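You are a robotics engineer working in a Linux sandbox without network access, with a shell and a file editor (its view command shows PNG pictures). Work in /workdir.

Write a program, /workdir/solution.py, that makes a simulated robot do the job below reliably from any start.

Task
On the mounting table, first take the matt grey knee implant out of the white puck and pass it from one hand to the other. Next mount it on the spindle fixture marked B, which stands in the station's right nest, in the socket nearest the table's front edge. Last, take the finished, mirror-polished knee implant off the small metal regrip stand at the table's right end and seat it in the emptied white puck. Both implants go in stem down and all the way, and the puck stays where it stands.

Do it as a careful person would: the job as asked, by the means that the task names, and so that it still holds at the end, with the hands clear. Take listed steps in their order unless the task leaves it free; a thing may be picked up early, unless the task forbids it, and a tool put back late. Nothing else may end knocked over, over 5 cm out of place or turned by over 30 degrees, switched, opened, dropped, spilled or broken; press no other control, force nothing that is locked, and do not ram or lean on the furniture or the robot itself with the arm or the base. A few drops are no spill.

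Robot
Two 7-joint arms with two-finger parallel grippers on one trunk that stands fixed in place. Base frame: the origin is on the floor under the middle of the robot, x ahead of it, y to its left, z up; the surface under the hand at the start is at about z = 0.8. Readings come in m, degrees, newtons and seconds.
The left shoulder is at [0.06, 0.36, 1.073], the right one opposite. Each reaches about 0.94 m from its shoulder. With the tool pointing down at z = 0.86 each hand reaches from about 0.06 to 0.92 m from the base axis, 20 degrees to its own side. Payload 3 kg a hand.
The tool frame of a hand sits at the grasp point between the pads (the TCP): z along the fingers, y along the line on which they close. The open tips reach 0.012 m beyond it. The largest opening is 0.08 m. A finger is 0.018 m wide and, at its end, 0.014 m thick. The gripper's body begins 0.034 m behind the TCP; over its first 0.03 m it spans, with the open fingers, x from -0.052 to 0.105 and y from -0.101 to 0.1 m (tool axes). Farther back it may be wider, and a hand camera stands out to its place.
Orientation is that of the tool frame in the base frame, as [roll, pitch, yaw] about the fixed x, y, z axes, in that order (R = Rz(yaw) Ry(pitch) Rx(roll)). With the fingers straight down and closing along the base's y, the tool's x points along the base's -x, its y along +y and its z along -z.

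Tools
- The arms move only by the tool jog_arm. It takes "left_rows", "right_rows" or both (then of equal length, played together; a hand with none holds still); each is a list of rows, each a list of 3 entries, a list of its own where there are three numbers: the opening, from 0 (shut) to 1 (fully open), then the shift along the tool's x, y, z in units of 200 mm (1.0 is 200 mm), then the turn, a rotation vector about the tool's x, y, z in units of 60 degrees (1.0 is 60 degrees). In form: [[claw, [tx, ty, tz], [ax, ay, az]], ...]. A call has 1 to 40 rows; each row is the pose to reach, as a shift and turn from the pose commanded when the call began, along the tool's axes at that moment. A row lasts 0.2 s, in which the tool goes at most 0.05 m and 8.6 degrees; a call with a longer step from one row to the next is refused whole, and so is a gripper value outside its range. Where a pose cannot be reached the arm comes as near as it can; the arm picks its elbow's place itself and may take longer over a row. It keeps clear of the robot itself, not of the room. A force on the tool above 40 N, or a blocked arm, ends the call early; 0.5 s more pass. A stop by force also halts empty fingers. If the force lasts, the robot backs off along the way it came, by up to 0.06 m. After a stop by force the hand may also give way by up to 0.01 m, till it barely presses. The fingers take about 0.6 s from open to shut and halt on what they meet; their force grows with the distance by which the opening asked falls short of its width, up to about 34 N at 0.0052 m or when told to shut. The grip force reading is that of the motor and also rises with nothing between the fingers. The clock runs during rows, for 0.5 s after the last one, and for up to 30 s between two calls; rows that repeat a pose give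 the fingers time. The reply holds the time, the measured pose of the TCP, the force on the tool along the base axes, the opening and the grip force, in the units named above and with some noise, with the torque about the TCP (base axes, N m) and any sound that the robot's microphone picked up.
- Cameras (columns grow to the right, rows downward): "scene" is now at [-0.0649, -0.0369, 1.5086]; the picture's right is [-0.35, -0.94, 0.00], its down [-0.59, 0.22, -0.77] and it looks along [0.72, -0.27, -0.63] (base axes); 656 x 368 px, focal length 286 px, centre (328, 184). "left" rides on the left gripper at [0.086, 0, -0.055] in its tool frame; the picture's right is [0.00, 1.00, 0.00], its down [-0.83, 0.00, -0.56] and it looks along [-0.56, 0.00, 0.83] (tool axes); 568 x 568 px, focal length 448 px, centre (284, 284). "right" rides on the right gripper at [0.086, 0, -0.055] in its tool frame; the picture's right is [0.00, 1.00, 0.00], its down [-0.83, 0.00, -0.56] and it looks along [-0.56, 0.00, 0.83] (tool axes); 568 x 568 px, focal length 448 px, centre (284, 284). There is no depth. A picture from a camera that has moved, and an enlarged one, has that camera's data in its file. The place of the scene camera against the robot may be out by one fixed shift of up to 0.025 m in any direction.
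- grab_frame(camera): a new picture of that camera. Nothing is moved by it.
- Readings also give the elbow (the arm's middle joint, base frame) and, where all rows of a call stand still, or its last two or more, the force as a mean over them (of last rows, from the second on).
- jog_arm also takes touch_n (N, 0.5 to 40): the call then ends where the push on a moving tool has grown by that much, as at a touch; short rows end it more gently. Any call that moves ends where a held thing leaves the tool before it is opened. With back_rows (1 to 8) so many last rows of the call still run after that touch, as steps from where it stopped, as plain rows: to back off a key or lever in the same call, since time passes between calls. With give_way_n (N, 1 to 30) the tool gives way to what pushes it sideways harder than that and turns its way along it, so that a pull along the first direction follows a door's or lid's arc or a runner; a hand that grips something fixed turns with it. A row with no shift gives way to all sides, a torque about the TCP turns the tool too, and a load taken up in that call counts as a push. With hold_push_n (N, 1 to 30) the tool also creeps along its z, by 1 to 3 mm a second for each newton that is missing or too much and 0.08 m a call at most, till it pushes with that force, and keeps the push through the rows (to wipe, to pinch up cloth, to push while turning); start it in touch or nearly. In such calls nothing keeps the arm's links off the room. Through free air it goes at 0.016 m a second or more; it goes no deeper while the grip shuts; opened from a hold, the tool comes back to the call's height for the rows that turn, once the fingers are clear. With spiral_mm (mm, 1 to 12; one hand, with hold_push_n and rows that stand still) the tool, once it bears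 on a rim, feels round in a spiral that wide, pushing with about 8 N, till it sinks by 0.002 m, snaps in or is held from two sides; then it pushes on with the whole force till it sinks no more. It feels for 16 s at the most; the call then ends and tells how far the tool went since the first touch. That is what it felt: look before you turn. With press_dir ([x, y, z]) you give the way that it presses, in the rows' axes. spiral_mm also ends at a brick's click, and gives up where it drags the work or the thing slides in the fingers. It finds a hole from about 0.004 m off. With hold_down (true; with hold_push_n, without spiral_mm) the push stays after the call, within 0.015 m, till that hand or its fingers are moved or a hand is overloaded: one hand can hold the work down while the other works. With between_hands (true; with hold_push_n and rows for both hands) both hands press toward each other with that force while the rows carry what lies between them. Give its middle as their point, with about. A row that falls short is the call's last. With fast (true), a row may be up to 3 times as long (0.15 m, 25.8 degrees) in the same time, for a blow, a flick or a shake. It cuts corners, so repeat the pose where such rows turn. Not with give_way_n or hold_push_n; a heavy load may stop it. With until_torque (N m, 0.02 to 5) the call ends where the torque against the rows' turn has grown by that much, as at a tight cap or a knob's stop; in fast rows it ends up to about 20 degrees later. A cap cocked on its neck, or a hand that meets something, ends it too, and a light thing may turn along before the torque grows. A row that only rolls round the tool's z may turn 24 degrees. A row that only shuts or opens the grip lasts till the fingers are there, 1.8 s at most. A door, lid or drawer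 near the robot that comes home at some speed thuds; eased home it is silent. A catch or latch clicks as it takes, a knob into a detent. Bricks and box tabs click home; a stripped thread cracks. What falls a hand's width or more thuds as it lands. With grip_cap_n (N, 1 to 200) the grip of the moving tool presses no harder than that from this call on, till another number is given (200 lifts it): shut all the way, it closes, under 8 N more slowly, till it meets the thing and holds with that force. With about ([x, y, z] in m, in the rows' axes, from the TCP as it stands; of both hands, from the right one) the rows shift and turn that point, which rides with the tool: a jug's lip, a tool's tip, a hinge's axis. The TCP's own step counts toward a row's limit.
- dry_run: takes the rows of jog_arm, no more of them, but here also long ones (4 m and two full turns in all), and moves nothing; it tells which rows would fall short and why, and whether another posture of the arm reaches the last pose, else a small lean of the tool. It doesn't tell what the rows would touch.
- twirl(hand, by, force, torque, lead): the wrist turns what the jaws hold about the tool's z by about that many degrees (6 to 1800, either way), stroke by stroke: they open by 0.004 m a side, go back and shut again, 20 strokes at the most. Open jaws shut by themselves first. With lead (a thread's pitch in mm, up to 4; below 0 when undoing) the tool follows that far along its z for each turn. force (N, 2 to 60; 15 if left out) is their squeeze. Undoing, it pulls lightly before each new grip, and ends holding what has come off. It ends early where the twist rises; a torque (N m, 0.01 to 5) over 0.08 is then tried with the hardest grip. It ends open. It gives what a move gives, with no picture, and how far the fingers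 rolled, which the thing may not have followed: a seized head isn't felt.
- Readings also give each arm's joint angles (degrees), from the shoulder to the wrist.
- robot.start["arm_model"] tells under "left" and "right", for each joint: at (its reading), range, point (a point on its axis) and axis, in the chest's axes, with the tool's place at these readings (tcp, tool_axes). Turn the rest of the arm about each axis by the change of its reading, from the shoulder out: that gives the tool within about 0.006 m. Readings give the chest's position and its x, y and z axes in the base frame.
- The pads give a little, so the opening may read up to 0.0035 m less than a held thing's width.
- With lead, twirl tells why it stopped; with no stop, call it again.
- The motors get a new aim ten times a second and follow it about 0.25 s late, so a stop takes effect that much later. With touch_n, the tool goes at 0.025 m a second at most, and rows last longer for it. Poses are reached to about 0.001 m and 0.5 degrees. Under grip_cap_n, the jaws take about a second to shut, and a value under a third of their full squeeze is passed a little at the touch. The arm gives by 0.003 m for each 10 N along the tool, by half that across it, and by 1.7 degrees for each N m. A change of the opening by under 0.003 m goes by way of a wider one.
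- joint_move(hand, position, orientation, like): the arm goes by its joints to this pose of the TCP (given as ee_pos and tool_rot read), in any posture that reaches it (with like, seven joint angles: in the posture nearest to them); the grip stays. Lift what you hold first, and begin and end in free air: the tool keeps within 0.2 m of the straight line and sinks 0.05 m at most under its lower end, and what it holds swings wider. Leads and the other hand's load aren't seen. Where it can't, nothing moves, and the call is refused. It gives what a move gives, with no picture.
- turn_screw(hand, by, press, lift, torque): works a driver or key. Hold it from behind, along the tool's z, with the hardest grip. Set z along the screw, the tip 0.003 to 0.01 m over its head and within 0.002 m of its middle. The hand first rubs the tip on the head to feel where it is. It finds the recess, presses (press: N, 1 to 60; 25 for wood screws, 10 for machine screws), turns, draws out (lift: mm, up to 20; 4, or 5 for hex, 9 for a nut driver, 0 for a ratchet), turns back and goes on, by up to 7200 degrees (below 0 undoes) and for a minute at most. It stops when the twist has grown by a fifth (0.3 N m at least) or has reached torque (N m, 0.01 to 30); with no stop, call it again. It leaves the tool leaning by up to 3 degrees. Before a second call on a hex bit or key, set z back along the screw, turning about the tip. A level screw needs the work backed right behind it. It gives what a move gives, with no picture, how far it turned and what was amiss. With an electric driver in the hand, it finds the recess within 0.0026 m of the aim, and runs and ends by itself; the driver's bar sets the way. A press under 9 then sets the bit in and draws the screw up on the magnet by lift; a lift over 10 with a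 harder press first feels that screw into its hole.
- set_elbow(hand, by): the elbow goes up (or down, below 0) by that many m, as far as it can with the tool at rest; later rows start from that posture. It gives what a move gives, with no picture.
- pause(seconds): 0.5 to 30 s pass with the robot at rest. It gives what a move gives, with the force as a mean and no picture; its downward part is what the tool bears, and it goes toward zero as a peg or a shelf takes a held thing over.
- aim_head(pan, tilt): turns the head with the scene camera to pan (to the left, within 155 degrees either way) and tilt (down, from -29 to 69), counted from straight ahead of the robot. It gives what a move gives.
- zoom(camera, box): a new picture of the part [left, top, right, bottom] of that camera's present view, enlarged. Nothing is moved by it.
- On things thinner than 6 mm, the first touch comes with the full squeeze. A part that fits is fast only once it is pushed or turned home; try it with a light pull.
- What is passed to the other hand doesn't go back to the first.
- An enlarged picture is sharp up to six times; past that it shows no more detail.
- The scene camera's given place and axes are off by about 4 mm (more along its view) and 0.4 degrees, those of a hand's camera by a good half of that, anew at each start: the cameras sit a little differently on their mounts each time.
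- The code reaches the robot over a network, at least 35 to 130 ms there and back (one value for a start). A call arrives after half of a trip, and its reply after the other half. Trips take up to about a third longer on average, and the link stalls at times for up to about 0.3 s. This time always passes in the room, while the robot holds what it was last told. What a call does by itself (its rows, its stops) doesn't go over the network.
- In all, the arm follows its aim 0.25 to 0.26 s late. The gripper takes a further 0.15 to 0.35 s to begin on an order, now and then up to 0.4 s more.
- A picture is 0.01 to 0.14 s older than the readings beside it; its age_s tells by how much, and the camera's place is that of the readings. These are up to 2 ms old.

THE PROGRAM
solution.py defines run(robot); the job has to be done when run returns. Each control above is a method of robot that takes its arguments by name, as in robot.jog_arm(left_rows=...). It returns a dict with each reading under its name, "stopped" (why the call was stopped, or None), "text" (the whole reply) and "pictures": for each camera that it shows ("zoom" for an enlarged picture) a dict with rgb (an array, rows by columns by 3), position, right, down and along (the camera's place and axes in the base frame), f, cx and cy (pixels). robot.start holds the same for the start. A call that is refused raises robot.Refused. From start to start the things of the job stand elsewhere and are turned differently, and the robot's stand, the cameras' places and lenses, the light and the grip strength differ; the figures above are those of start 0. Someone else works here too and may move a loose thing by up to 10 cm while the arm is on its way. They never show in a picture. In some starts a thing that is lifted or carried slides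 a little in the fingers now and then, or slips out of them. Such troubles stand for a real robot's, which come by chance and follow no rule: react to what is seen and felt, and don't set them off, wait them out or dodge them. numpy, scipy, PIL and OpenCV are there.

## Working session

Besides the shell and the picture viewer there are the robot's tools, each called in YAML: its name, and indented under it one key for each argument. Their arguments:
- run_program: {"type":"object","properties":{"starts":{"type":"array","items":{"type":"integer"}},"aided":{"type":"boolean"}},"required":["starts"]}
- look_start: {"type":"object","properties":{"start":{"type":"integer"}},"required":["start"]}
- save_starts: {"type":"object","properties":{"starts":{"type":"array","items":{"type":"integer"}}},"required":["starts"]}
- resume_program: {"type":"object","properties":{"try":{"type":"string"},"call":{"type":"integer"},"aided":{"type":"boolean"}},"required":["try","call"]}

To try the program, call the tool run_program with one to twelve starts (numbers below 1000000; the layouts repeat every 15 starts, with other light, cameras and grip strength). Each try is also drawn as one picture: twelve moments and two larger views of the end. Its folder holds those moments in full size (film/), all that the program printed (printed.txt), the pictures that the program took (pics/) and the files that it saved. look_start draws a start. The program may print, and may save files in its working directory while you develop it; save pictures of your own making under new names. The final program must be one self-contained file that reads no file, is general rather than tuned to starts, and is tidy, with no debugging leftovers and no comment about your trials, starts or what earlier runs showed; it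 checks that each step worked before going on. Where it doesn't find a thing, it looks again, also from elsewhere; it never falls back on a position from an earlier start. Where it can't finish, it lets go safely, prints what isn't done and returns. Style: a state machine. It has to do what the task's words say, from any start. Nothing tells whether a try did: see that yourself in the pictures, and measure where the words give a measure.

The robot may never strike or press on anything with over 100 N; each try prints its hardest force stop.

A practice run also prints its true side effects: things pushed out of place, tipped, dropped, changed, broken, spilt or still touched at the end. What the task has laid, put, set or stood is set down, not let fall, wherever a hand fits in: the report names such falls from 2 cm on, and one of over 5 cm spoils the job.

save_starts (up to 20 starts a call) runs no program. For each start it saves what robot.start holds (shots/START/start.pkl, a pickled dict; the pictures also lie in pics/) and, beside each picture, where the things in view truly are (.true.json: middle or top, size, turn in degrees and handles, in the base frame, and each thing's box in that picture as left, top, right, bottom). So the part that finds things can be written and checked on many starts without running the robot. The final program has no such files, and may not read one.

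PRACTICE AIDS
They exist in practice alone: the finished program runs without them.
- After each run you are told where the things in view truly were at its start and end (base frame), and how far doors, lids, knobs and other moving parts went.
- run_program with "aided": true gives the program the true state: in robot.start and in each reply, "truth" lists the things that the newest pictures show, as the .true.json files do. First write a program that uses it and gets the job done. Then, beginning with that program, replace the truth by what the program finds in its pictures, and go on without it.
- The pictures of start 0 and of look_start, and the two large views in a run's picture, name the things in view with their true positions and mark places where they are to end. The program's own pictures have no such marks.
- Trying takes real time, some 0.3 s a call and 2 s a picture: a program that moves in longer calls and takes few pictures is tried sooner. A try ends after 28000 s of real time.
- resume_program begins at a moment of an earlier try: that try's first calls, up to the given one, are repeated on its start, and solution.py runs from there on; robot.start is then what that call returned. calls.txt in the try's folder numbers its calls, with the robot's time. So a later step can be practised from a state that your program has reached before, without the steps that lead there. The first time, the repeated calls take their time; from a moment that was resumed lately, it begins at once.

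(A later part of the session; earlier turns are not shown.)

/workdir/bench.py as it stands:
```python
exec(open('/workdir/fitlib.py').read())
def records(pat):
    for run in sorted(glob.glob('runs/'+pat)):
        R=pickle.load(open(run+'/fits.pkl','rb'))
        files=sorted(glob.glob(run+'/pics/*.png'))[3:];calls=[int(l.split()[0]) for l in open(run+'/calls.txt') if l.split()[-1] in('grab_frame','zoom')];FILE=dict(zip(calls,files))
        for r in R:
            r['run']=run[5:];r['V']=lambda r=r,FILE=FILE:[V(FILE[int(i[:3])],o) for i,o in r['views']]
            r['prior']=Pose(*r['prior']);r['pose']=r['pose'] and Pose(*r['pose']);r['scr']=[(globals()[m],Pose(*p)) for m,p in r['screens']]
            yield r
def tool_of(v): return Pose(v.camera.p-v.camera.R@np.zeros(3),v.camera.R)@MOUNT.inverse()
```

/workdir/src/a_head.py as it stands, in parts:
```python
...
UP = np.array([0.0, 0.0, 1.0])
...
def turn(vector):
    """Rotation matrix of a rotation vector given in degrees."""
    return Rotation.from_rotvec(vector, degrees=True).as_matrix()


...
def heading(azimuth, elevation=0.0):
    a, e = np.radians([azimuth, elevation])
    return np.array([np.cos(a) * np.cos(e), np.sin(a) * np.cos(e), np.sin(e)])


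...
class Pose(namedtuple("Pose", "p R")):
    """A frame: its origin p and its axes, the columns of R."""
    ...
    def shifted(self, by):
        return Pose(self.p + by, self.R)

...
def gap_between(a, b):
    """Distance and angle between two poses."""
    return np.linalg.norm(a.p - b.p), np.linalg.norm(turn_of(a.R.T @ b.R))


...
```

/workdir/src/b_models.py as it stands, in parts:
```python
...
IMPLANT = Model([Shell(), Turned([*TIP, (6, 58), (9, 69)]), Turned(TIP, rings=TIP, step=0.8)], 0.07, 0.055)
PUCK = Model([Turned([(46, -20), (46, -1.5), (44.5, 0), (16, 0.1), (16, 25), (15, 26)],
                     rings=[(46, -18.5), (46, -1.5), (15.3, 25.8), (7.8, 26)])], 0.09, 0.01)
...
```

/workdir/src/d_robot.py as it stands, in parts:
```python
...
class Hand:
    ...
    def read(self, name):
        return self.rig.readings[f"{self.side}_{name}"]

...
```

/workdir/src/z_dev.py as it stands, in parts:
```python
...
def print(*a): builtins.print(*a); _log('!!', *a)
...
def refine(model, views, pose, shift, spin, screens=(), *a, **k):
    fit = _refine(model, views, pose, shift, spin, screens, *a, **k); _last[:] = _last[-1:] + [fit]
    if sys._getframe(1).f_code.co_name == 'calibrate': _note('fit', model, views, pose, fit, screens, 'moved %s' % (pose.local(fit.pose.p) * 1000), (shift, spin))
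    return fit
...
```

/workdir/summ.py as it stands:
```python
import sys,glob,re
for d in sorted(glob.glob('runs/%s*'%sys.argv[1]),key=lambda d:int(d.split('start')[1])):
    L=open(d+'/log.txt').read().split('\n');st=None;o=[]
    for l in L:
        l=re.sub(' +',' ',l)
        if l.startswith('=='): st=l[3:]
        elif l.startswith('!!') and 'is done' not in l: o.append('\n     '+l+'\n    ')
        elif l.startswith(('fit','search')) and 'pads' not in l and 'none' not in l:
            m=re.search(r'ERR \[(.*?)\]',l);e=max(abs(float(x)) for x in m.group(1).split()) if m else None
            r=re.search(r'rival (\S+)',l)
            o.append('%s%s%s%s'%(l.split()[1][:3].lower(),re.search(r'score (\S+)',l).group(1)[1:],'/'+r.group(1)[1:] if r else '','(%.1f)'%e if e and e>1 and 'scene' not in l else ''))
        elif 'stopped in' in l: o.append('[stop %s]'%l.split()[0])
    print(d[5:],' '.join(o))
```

run_program:
  starts: [1,2,3,4,5,6]
  aided: true

```text
start 1: the program ran to its end; ended at 218 s after 98 calls; force stops 0; side effects: none; picture: runs/027_start1/film.png
truly, at the start (base frame, m): matt knee implant middle [0.465, -0.3, 0.859], turned -90.0 degrees; fixture B socket 1 top [0.795, -0.01, 1.03], turned -110.0 degrees; polished knee implant middle [0.645, -0.65, 1.029], turned -30.0 degrees; white puck socket top [0.465, -0.3, 0.82], turned -90.0 degrees
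truly, at the end (base frame, m): matt knee implant middle [0.793, -0.009, 1.069], turned -99.0 degrees; fixture B socket 1 top [0.795, -0.01, 1.03], turned -110.0 degrees; polished knee implant middle [0.464, -0.301, 0.859], turned 30.0 degrees; white puck socket top [0.465, -0.3, 0.82], turned -90.0 degrees; catch tray middle [0.63, -0.02, 0.807], turned -90.0 degrees; right turning nest middle [0.85, -0.01, 0.959], turned to 0.0 degrees (shut 0.0, open 360.0); spindle fixture middle [0.85, -0.01, 1.19], turned -90.0 degrees; left turning nest middle [0.85, 0.31, 0.959], turned to 0.0 degrees (shut 0.0, open 360.0); spindle fixture middle [0.85, 0.31, 1.19], turned -90.0 degrees; middle table drawer middle [0.57, 0.257, 0.665], slid to 0.0 (shut 0.0, open 0.38)
truly, parts that move: right turning nest turns from 0 (shut) to 360 (open) degrees: -0 at the start, -0 to -0 on the way, 0 at the end; left turning nest turns from 0 (shut) to 360 (open) degrees: 0 at the start, 0 to 0 on the way, 0 at the end; middle table drawer slides from 0 (shut) to 380 (open) mm: 0 at the start, 0 to 0 on the way, 0 at the end; right table drawer slides from 0 (shut) to 380 (open) mm: 0 at the start, 0 to 0 on the way, 0 at the end
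The job is done.

start 2: the program ran to its end; ended at 205 s after 94 calls; force stops 0; side effects: none; picture: runs/027_start2/film.png
truly, at the start (base frame, m): matt knee implant middle [0.578, -0.3, 0.859], turned -90.0 degrees; fixture B socket 1 top [0.795, -0.01, 1.03], turned -110.0 degrees; polished knee implant middle [0.645, -0.65, 1.029], turned -30.0 degrees; white puck socket top [0.578, -0.3, 0.82], turned -90.0 degrees
truly, at the end (base frame, m): matt knee implant middle [0.793, -0.01, 1.069], turned -98.0 degrees; fixture B socket 1 top [0.795, -0.01, 1.03], turned -110.0 degrees; polished knee implant middle [0.579, -0.3, 0.859], turned 30.0 degrees; white puck socket top [0.578, -0.3, 0.82], turned -90.0 degrees; right turning nest middle [0.85, -0.01, 0.959], turned to -0.0 degrees (shut 0.0, open 360.0); catch tray middle [0.743, -0.02, 0.807], turned -90.0 degrees; spindle fixture middle [0.85, -0.01, 1.19], turned -90.0 degrees; catch tray middle [0.743, 0.3, 0.807], turned -90.0 degrees; left turning nest middle [0.85, 0.31, 0.959], turned to 0.0 degrees (shut 0.0, open 360.0); spindle fixture middle [0.85, 0.31, 1.19], turned -90.0 degrees; middle table drawer middle [0.57, 0.257, 0.665], slid to 0.0 (shut 0.0, open 0.38)
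truly, parts that move: right turning nest turns from 0 (shut) to 360 (open) degrees: -0 at the start, -0 to -0 on the way, -0 at the end; left turning nest turns from 0 (shut) to 360 (open) degrees: 0 at the start, 0 to 0 on the way, 0 at the end; middle table drawer slides from 0 (shut) to 380 (open) mm: 0 at the start, 0 to 0 on the way, 0 at the end; right table drawer slides from 0 (shut) to 380 (open) mm: 0 at the start, 0 to 0 on the way, 0 at the end
The job is done.

start 3: the program ran to its end; ended at 227 s after 103 calls; force stops 0; side effects: none; picture: runs/027_start3/film.png
truly, at the start (base frame, m): matt knee implant middle [0.447, -0.3, 0.859], turned -90.0 degrees; fixture B socket 1 top [0.795, -0.01, 1.03], turned -110.0 degrees; polished knee implant middle [0.645, -0.65, 1.029], turned -30.0 degrees; white puck socket top [0.447, -0.3, 0.82], turned -90.0 degrees
truly, at the end (base frame, m): matt knee implant middle [0.793, -0.009, 1.069], turned -97.0 degrees; fixture B socket 1 top [0.795, -0.01, 1.03], turned -110.0 degrees; polished knee implant middle [0.447, -0.301, 0.859], turned 30.0 degrees; white puck socket top [0.447, -0.3, 0.82], turned -90.0 degrees; catch tray middle [0.612, -0.02, 0.807], turned -90.0 degrees; right turning nest middle [0.85, -0.01, 0.959], turned to -0.0 degrees (shut 0.0, open 360.0); spindle fixture middle [0.85, -0.01, 1.19], turned -90.0 degrees; left turning nest middle [0.85, 0.31, 0.959], turned to 0.0 degrees (shut 0.0, open 360.0); spindle fixture middle [0.85, 0.31, 1.19], turned -90.0 degrees; middle table drawer middle [0.57, 0.257, 0.665], slid to 0.0 (shut 0.0, open 0.38)
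truly, parts that move: right turning nest turns from 0 (shut) to 360 (open) degrees: -0 at the start, -0 to -0 on the way, -0 at the end; left turning nest turns from 0 (shut) to 360 (open) degrees: 0 at the start, 0 to 0 on the way, 0 at the end; middle table drawer slides from 0 (shut) to 380 (open) mm: 0 at the start, 0 to 0 on the way, 0 at the end; right table drawer slides from 0 (shut) to 380 (open) mm: 0 at the start, 0 to 0 on the way, 0 at the end
The job is done.

start 4: the program ran to its end; ended at 260 s after 127 calls; force stops 0; side effects: none; picture: runs/027_start4/film.png
truly, at the start (base frame, m): matt knee implant middle [0.452, -0.3, 0.859], turned -90.0 degrees; fixture B socket 1 top [0.795, -0.01, 1.03], turned -110.0 degrees; polished knee implant middle [0.645, -0.65, 1.029], turned -30.0 degrees; white puck socket top [0.452, -0.3, 0.82], turned -90.0 degrees; spindle fixture middle [0.85, -0.01, 1.19], turned -90.0 degrees
truly, at the end (base frame, m): matt knee implant middle [0.793, -0.01, 1.069], turned -100.0 degrees; fixture B socket 1 top [0.795, -0.01, 1.03], turned -110.0 degrees; polished knee implant middle [0.451, -0.301, 0.859], turned 30.0 degrees; white puck socket top [0.452, -0.3, 0.82], turned -90.0 degrees; catch tray middle [0.617, -0.02, 0.807], turned -90.0 degrees; right turning nest middle [0.85, -0.01, 0.959], turned to -0.0 degrees (shut 0.0, open 360.0); spindle fixture middle [0.85, -0.01, 1.19], turned -90.0 degrees; left turning nest middle [0.85, 0.31, 0.959], turned to 0.0 degrees (shut 0.0, open 360.0); spindle fixture middle [0.85, 0.31, 1.19], turned -90.0 degrees; middle table drawer middle [0.57, 0.257, 0.665], slid to 0.0 (shut 0.0, open 0.38)
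truly, parts that move: right turning nest turns from 0 (shut) to 360 (open) degrees: -0 at the start, -0 to -0 on the way, -0 at the end; left turning nest turns from 0 (shut) to 360 (open) degrees: 0 at the start, 0 to 0 on the way, 0 at the end; middle table drawer slides from 0 (shut) to 380 (open) mm: 0 at the start, 0 to 0 on the way, 0 at the end; right table drawer slides from 0 (shut) to 380 (open) mm: 0 at the start, 0 to 0 on the way, 0 at the end
insert_matt: the socket is not seen where it was expected
The job is done.

start 5: the program ran to its end; ended at 211 s after 98 calls; force stops 0; side effects: none; picture: runs/027_start5/film.png
truly, at the start (base frame, m): matt knee implant middle [0.505, -0.3, 0.859], turned -90.0 degrees; fixture B socket 1 top [0.845, -0.01, 1.03], turned -110.0 degrees; polished knee implant middle [0.695, -0.65, 1.029], turned -30.0 degrees; white puck socket top [0.505, -0.3, 0.82], turned -90.0 degrees
truly, at the end (base frame, m): matt knee implant middle [0.843, -0.01, 1.069], turned -97.0 degrees; fixture B socket 1 top [0.845, -0.01, 1.03], turned -110.0 degrees; polished knee implant middle [0.505, -0.3, 0.859], turned 30.0 degrees; white puck socket top [0.505, -0.3, 0.82], turned -90.0 degrees; catch tray middle [0.67, -0.02, 0.807], turned -90.0 degrees; right turning nest middle [0.9, -0.01, 0.959], turned to -0.0 degrees (shut 0.0, open 360.0); spindle fixture middle [0.9, -0.01, 1.19], turned -90.0 degrees; left turning nest middle [0.9, 0.31, 0.959], turned to 0.0 degrees (shut 0.0, open 360.0); spindle fixture middle [0.9, 0.31, 1.19], turned -90.0 degrees; middle table drawer middle [0.62, 0.257, 0.665], slid to 0.0 (shut 0.0, open 0.38)
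truly, parts that move: right turning nest turns from 0 (shut) to 360 (open) degrees: -0 at the start, -0 to -0 on the way, -0 at the end; left turning nest turns from 0 (shut) to 360 (open) degrees: 0 at the start, 0 to 0 on the way, 0 at the end; middle table drawer slides from 0 (shut) to 380 (open) mm: 0 at the start, 0 to 0 on the way, 0 at the end; right table drawer slides from 0 (shut) to 380 (open) mm: 0 at the start, 0 to 0 on the way, 0 at the end
The job is done.

start 6: the program ran to its end; ended at 217 s after 102 calls; force stops 0; side effects: none; picture: runs/027_start6/film.png
truly, at the start (base frame, m): matt knee implant middle [0.552, -0.25, 0.859], turned -90.0 degrees; fixture B socket 1 top [0.745, 0.04, 1.03], turned -110.0 degrees; polished knee implant middle [0.595, -0.6, 1.029], turned -30.0 degrees; white puck socket top [0.552, -0.25, 0.82], turned -90.0 degrees; spindle fixture middle [0.8, 0.04, 1.19], turned -90.0 degrees
truly, at the end (base frame, m): matt knee implant middle [0.743, 0.041, 1.069], turned -97.0 degrees; fixture B socket 1 top [0.745, 0.04, 1.03], turned -110.0 degrees; polished knee implant middle [0.553, -0.25, 0.859], turned 30.0 degrees; white puck socket top [0.552, -0.25, 0.82], turned -90.0 degrees; right turning nest middle [0.8, 0.04, 0.959], turned to 0.0 degrees (shut 0.0, open 360.0); spindle fixture middle [0.8, 0.04, 1.19], turned -90.0 degrees; catch tray middle [0.717, 0.03, 0.807], turned -90.0 degrees; left turning nest middle [0.8, 0.36, 0.959], turned to 0.0 degrees (shut 0.0, open 360.0); catch tray middle [0.717, 0.35, 0.807], turned -90.0 degrees; spindle fixture middle [0.8, 0.36, 1.19], turned -90.0 degrees; middle table drawer middle [0.52, 0.307, 0.665], slid to 0.0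 (shut 0.0, open 0.38); carrier puck middle [0.552, -0.25, 0.823], turned -90.0 degrees
truly, parts that move: right turning nest turns from 0 (shut) to 360 (open) degrees: -0 at the start, -0 to -0 on the way, 0 at the end; left turning nest turns from 0 (shut) to 360 (open) degrees: 0 at the start, 0 to 0 on the way, 0 at the end; middle table drawer slides from 0 (shut) to 380 (open) mm: 0 at the start, 0 to 0 on the way, 0 at the end; right table drawer slides from 0 (shut) to 380 (open) mm: 0 at the start, 0 to 0 on the way, 0 at the end
The job is done.
```

```bash
cd /workdir && python3 summ.py 027; sed -n '/== bring_matt/,/== clear_left/p' runs/027_start4/log.txt | cut -c1-200
```

```text
027_start1 sta.47/.34 fix.47/.27 ful.56/.40 puc.45/.13 imp.60/.47 imp.65 imp.63 imp.63 imp.45 soc.41 imp.51 soc.43 imp.47 soc.35 imp.46 soc.48 sta.52/.19 sta.37/.12 imp.50/.31 imp.61 imp.54 imp.62 puc.62/.17 imp.60 puc.54 [stop 86] imp.59 puc.55 [stop 90] imp.57 puc.56 imp.61 puc.60
027_start2 sta.46/.39 fix.47/.21 ful.51/.38 puc.46/.09 imp.66/.50 imp.70 imp.59 imp.61 imp.44 soc.43 imp.47 soc.42 imp.49 soc.41 imp.46 soc.44 sta.51/.17 sta.37/.10 imp.50/.32 imp.59 imp.56 imp.62 puc.58/.11 imp.60 puc.58 [stop 86] imp.57 puc.59 imp.52 puc.70
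027_start3 sta.47/.35 fix.45/.24 ful.50/.36 puc.48/.12(1.5) imp.58/.43(1.3) imp.64 imp.56 imp.62 imp.46 soc.42 imp.52 soc.50 imp.51 soc.35 imp.45 soc.47 sta.52/.20 sta.36/.13 imp.45/.27 imp.61 imp.56 imp.62 puc.54/.35(1.6) imp.59 puc.51(1.5) [stop 88] imp.60 puc.50(1.5) [stop 91] imp.60 puc.54(1.5) [stop 95] imp.54 puc.47(1.5) imp.57(1.4) puc.55(1.4)
027_start4 sta.47/.34 fix.46/.27 ful.52/.37 puc.48/.13 imp.58/.40 imp.63 imp.53 imp.58 imp.42 soc.42 imp.48 soc.44 [stop 52] imp.46 soc.46 [stop 56] imp.50 soc.43 [stop 60] imp.44 soc.45 imp.45 soc.29 
     !! insert_matt: the socket is not seen where it was expected
     imp.44 soc.37(1.4) imp.47 soc.43 [stop 74] imp.48 soc.42 [stop 78] imp.46 soc.45 imp.44 soc.34 imp.41 soc.43 sta.53/.17 sta.35/.13 imp.49/.32 imp.60 imp.55 imp.60 puc.61/.28 imp.57 puc.54 [stop 115] imp.56 puc.55 [stop 119] imp.54 puc.55 imp.56 puc.56
027_start5 sta.49/.39 fix.41/.23 ful.46/.32 puc.46/.13 imp.57/.41 imp.65 imp.56 imp.62 imp.45 soc.42 imp.48 soc.43 imp.48 soc.31 imp.40 soc.41 sta.47/.16 sta.36/.17 imp.45/.31 imp.59 imp.53 imp.58 puc.57/.21 imp.57 puc.47 [stop 86] imp.57 puc.49 [stop 90] imp.53 puc.48 imp.58 puc.55
027_start6 sta.49/.31 fix.47/.29 ful.52/.42 puc.48/.12 imp.65/.50 imp.71 imp.59 imp.62 imp.43 soc.39 imp.48 soc.37 [stop 50] imp.46 soc.39 [stop 54] imp.46 soc.38 imp.44 soc.33 imp.46 soc.41 sta.53/.16 sta.38/.07 imp.48/.32 imp.57 imp.53 imp.60 puc.58/.21 imp.59 puc.57 [stop 94] imp.60 puc.59 imp.54 puc.65
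== bring_matt
   46 t94 jog left 10 [0.7815, -0.0085, 1.1013] g11.0 F [1.0, -0.9, -3.5] q [73, 51, -63, 80, -142, 8, -173]  
fit IMPLANT ['047_left', '048_zoom'] score 0.42 p [ 784.3   -9.5 1075.9] yaw -98.7 lean 0.9 ERR [-0.2 -0.3 -0.1] yaw 0.3 tilt 0.9/1 moved [0.3 0.9 1.3] n/f 0.42 0.42
fit SOCKET ['047_left', '048_zoom'] score 0.42 p [ 794.7  -10.3 1030.2] yaw 0.0 lean 0.0 ERR [-0.3 -0.3  0.2] yaw 0.0 tilt 0.0/0 moved [ 0.2 -0.1 -0.3] n/f 0.42 0.41
== insert_matt
   49 t97 jog left 4 [0.7937, -0.0088, 1.0863] g11.0 F [-0.7, -0.7, -3.0] q [70, 53, -62, 77, -141, 7, -173]  
fit IMPLANT ['050_left', '051_zoom'] score 0.48 p [ 796.    -9.5 1061. ] yaw -99.2 lean 0.4 ERR [ 0.2 -0.3  0. ] yaw -0.2 tilt 0.4/1 moved [-0.2 -0.4  0.2] n/f 0.48 0.49
fit SOCKET ['050_left', '051_zoom'] score 0.44 p [ 794.7  -10.2 1030.8] yaw 0.0 lean 0.0 ERR [-0.3 -0.2  0.8] yaw 0.0 tilt 0.0/0 moved [0.  0.1 0.5] n/f 0.44 0.44
   52 t102 jog left 23 [0.7924, -0.0103, 1.0806] g11.0 F [0.9, 1.6, -3.2] q [70, 54, -62, 77, -141, 8, -173] stopped in row 14 (left hand): the force on the tool changed by as much as was asked; the  
   53 t103 jog left 3 [0.7913, -0.0097, 1.0887] g11.3 F [0.2, 0.7, -3.2] q [70, 52, -61, 78, -143, 9, -172]  
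fit IMPLANT ['054_left', '055_zoom'] score 0.46 p [ 791.8   -9.6 1061.4] yaw -98.8 lean 3.7 ERR [0.3 0.1 0.3] yaw 0.2 tilt 3.7/5 moved [-0.5 -2.1 -2. ] n/f 0.46 0.45
fit SOCKET ['054_left', '055_zoom'] score 0.46 p [ 794.7  -10.3 1030.8] yaw 0.0 lean 0.0 ERR [-0.3 -0.3  0.8] yaw 0.0 tilt 0.0/0 moved [-0.  -0.1  0.1] n/f 0.46 0.46
   56 t109 jog left 23 [0.7926, -0.0094, 1.0836] g11.2 F [-0.2, 0.5, -3.5] q [72, 54, -62, 80, -141, 14, -171] stopped in row 15 (left hand): the force on the tool changed by as much as was asked; the
   57 t110 jog left 3 [0.7922, -0.0107, 1.0892] g11.2 F [-0.4, -0.1, -2.5] q [72, 54, -63, 80, -141, 13, -172]  
fit IMPLANT ['058_left', '059_zoom'] score 0.50 p [ 794.2  -11.2 1062.3] yaw -99.0 lean 0.5 ERR [ 0.5 -0.3  0.3] yaw 0.0 tilt 0.5/2 moved [ 0.4 -0.1  0.3] n/f 0.50 0.50
fit SOCKET ['058_left', '059_zoom'] score 0.43 p [ 794.6  -10.4 1031. ] yaw 0.0 lean 0.0 ERR [-0.4 -0.4  1. ] yaw 0.0 tilt 0.0/0 moved [-0.  -0.   0.1] n/f 0.43 0.43
   60 t116 jog left 24 [0.7928, -0.0091, 1.0825] g11.2 F [0.8, 0.0, -2.4] q [72, 54, -62, 81, -141, 14, -171] stopped in row 19 (left hand): the force on the tool changed by as much as was asked; the 
   61 t118 jog left 3 [0.7917, -0.0088, 1.0898] g11.2 F [-0.1, 0.5, -3.0] q [72, 54, -63, 80, -141, 14, -171]  
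fit IMPLANT ['062_left', '063_zoom'] score 0.44 p [ 793.    -9.4 1062. ] yaw -98.7 lean 1.7 ERR [ 0.2 -0.6 -0. ] yaw 0.3 tilt 1.7/3 moved [ 0.2 -0.9 -1. ] n/f 0.44 0.44
fit SOCKET ['062_left', '063_zoom'] score 0.45 p [ 794.6  -10.6 1031. ] yaw 0.0 lean 0.0 ERR [-0.4 -0.6  1. ] yaw 0.0 tilt 0.0/0 moved [-0.1 -0.2 -0. ] n/f 0.45 0.45
   64 t125 jog left 23 [0.7929, -0.0104, 1.0804] g11.2 F [-0.6, -0.2, -2.6] q [73, 55, -63, 81, -140, 17, -171]  
   65 t126 jog left 6 [0.7927, -0.0099, 1.0692] g11.2 F [0.7, 0.0, -3.7] q [73, 56, -62, 82, -140, 18, -170]  
fit IMPLANT ['066_left', '067_zoom'] score 0.45 p [ 792.    -9.8 1041.4] yaw -98.5 lean 3.6 ERR [-0.6 -0.3  0.4] yaw -0.5 tilt 3.6/2 moved [-0.5 -2.8  0. ] n/f 0.45 0.45
fit SOCKET ['066_left', '067_zoom'] score 0.29 p [ 794.6  -10.5 1030.3] yaw 0.0 lean 0.0 ERR [-0.4 -0.5  0.3] yaw 0.0 tilt 0.0/0 moved [ 0.   0.1 -0.7] n/f 0.29 0.29
!! insert_matt: the socket is not seen where it was expected
== bring_matt
   68 t130 jog left 5 [0.7822, -0.008, 1.0992] g11.2 F [-0.2, -0.5, -2.6] q [76, 52, -65, 84, -142, 17, -171]  
fit IMPLANT ['069_left', '070_zoom'] score 0.44 p [ 784.5   -9.  1071.4] yaw -98.4 lean 0.5 ERR [0.2 0.1 0.4] yaw -0.4 tilt 0.5/1 moved [ 0.1  0.  -0. ] n/f 0.44 0.43
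fit SOCKET ['069_left', '070_zoom'] score 0.37 p [ 794.5  -10.7 1031.4] yaw 0.0 lean 0.0 ERR [-0.5 -0.7  1.4] yaw 0.0 tilt 0.0/0 moved [-0.1 -0.   0.4] n/f 0.37 0.37
== insert_matt
   71 t133 jog left 4 [0.7922, -0.0105, 1.0917] g11.2 F [-0.7, -0.2, -4.0] q [73, 54, -63, 81, -142, 16, -170]  
fit IMPLANT ['072_left', '073_zoom'] score 0.47 p [ 794.4  -11.1 1063.7] yaw -99.1 lean 0.1 ERR [ 0.4 -0.   0.7] yaw -0.1 tilt 0.1/1 moved [-0.4  0.  -0.2] n/f 0.47 0.45
fit SOCKET ['072_left', '073_zoom'] score 0.43 p [ 794.7  -10.4 1030.9] yaw 0.0 lean 0.0 ERR [-0.3 -0.4  0.9] yaw 0.0 tilt 0.0/0 moved [ 0.2  0.3 -0.5] n/f 0.43 0.43
   74 t140 jog left 26 [0.793, -0.0092, 1.0838] g11.2 F [-0.3, -0.5, -3.5] q [73, 55, -63, 81, -141, 16, -170] stopped in row 20 (left hand): the force on the tool changed by as much as was asked; the
   75 t141 jog left 3 [0.793, -0.0098, 1.0906] g11.2 F [-0.1, -0.6, -2.6] q [73, 54, -64, 81, -141, 16, -171]  
fit IMPLANT ['076_left', '077_zoom'] score 0.48 p [ 795.2  -10.5 1062.8] yaw -98.8 lean 0.0 ERR [ 0.2 -0.5  0.8] yaw -0.8 tilt 0.0/1 moved [0.1 0.  0.2] n/f 0.48 0.48
fit SOCKET ['076_left', '077_zoom'] score 0.42 p [ 794.7  -10.4 1030.9] yaw 0.0 lean 0.0 ERR [-0.3 -0.4  0.9] yaw 0.0 tilt 0.0/0 moved [ 0. -0. -0.] n/f 0.42 0.42
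   78 t147 jog left 25 [0.7916, -0.0103, 1.0842] g11.2 F [0.2, -0.6, -0.5] q [73, 55, -63, 82, -141, 16, -170] stopped in row 19 (left hand): the force on the tool changed by as much as was asked; the
   79 t148 jog left 3 [0.7927, -0.0089, 1.0907] g11.2 F [0.3, -0.4, -3.7] q [73, 54, -64, 81, -141, 16, -171]  
fit IMPLANT ['080_left', '081_zoom'] score 0.46 p [ 795.2   -9.8 1062.9] yaw -99.1 lean 0.2 ERR [ 0.1 -0.9  0.9] yaw -1.1 tilt 0.2/1 moved [0.2 0.4 0. ] n/f 0.46 0.45
fit SOCKET ['080_left', '081_zoom'] score 0.45 p [ 794.8  -10.4 1030.7] yaw 0.0 lean 0.0 ERR [-0.2 -0.4  0.7] yaw 0.0 tilt 0.0/0 moved [ 0.1 -0.  -0.1] n/f 0.45 0.44
   82 t156 jog left 25 [0.793, -0.0101, 1.0802] g11.2 F [-0.1, -1.2, -2.8] q [73, 55, -63, 81, -140, 16, -170]  
   83 t157 jog left 6 [0.7926, -0.0093, 1.0683] g11.2 F [3.1, -1.3, -3.0] q [73, 56, -63, 82, -140, 18, -170]  
fit IMPLANT ['084_left', '085_zoom'] score 0.44 p [ 793.3   -9.6 1040.7] yaw -98.4 lean 1.6 ERR [-0.7  0.1  0.7] yaw -0.4 tilt 1.6/1 moved [-0.3 -1.9  0.2] n/f 0.44 0.46
fit SOCKET ['084_left', '085_zoom'] score 0.34 p [ 794.7  -10.6 1030.4] yaw 0.0 lean 0.0 ERR [-0.3 -0.6  0.4] yaw 0.0 tilt 0.0/0 moved [-0.1 -0.2 -0.3] n/f 0.34 0.34
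   86 t160 jog left 1 [0.7922, -0.0091, 1.0683] g80.2 F [-1.1, 0.4, 0.6] q [73, 56, -63, 82, -140, 18, -170]  
== check_matt
   87 t162 jog left 7 [0.7224, 0.0017, 1.0678] g80.2 F [0.6, 0.0, 0.1] q [86, 47, -67, 98, -146, 18, -168]  
fit IMPLANT ['088_left', '089_zoom'] score 0.41 p [ 796.   -11.2 1030. ] yaw -99.7 lean 5.5 ERR [-0.5  0.2 -0.1] yaw 0.3 tilt 5.5/5 moved [ 0.4  1.4 -0.4] n/f 0.32 0.41
fit SOCKET ['088_left', '089_zoom'] score 0.43 p [ 794.7  -10.2 1030.8] yaw 0.0 lean 0.0 ERR [-0.3 -0.2  0.8] yaw 0.0 tilt 0.0/0 moved [-0.   0.4  0.5] n/f 0.43 0.44
== clear_left
```

```bash
cd /workdir && cat > tmp/b2.py <<'E'
exec(open('bench.py').read())
rng=np.random.default_rng(1)
def conf(model,vs,pose,shift,spin,scr,ks):
    best=None
    for k in ks:
        f=refine(model,vs,pose,np.multiply(shift,k),np.multiply(spin,k),scr,rounds=16)
        if best is None or f.score>best.score+0.025: best=f
    return best
from collections import defaultdict
out=defaultdict(list)
for r in records(sys.argv[1]):
    if r['kind']!='fit' or r['model']!='IMPLANT': continue
    st=r['state'];shift,spin=r['args']
    if rng.random()>0.6: continue
    vs=r['V']()
    if st.startswith('hook'):
        d=rng.uniform(.008,.05)*heading(rng.uniform(0,360));prior=Pose(r['pose'].p+d,turn(UP*rng.uniform(-30,30))@r['pose'].R)
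        scr=[(m,p.shifted(d) if m is PUCK else p) for m,p in r['scr']]
    elif st in('bring_matt','insert_matt','hand_over','bring_polished'):
        a=rng.choice([-1,1])*rng.uniform(8,25);c=np.array([0,0,.027 if 'matt' in st else .058])
        Rr=turn([0,a,0] if 'matt' in st else [a,0,0])@turn([0,0,rng.uniform(-10,10) if 'matt' in st else 0]);prior=r['pose']@Pose(c-Rr@c,Rr);scr=r['scr']
    else: continue
    o=[]
    for ks in ((.35,1),(.35,1,2.5)):
        f=conf(IMPLANT,vs,prior,shift,spin,scr,ks);e=gap_between(f.pose,r['pose']);o.append('%.2f%s'%(f.score,'' if e[0]<.002 and e[1]<4 else '*%.0f'%(e[0]*1000)))
    out[st].append('>'.join(o))
for k,v in out.items(): print(k,' '.join(v))
E
time python3 tmp/b2.py '027*'
```

```text
hook_matt 0.05*48>0.19*45 0.12*24>0.16*27 0.07*23>0.62 0.65>0.65 0.16*46>0.16*46 0.17*44>0.17*44 0.13*45>0.13*45 0.07*49>0.12*56
hand_over 0.63>0.63 0.62>0.62 0.63>0.63 0.58>0.58 0.63>0.63
bring_matt 0.22*3>0.24*1 0.12*11>0.16*19 0.29*3>0.29*3 0.15*15>0.20*8 0.24*2>0.24*2
insert_matt 0.23*1>0.51 0.25*7>0.25*7 0.18*11>0.18*11 0.20*7>0.20*7 0.22*10>0.22*10 0.21*8>0.25*3 0.18*9>0.18*9 0.16*8>0.16*8 0.18*15>0.18*15 0.29*5>0.47 0.11*13>0.16*8
hook_polished 0.25*58>0.25*58 0.17*19>0.20*23 0.01*41>0.13*23 0.19*35>0.51*3 0.11*35>0.15*27 0.07*45>0.43*4 0.18*19>0.18*19 0.13*30>0.59*3 0.12*46>0.16*44
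bring_polished 0.62>0.62 0.60>0.60
real	1m7.427s
user	1m6.479s
sys	0m0.661s
```

```bash
cd /workdir && sed -i "s/turn(\[0,a,0\] if 'matt' in st else \[a,0,0\])/turn([a,0,0])/; s/    if st.startswith('hook'):/    if st.startswith('hook'):\n        continue/; s/uniform(8,25)/uniform(8,35)/" tmp/b2.py && time python3 tmp/b2.py '02[67]*'
```

```text
hand_over 0.63>0.63 0.42*24>0.42*24 0.38*25>0.46*2 0.62>0.62 0.63>0.63 0.61>0.61 0.58>0.58 0.62>0.62
bring_matt 0.21*27>0.21*27 0.45>0.45 0.44>0.44 0.42>0.42 0.28>0.28 0.13*8>0.29
insert_matt 0.23*11>0.23*11 0.12*11>0.26*1 0.26*11>0.26*11 0.31*25>0.45 0.15*19>0.15*19 0.52>0.52 0.42*0>0.42*0 0.42*15>0.42*15 0.16*28>0.21*27 0.47>0.47 0.49>0.49 0.43>0.43 0.48>0.48 0.16*9>0.16*9 0.42>0.42 0.25*2>0.42 0.49>0.49
bring_polished 0.36*21>0.60 0.28*14>0.28*14 0.28*17>0.61 0.61>0.61 0.60>0.60 0.62>0.62 0.60>0.60 0.59>0.59
real	1m15.194s
user	1m14.896s
sys	0m0.924s
```

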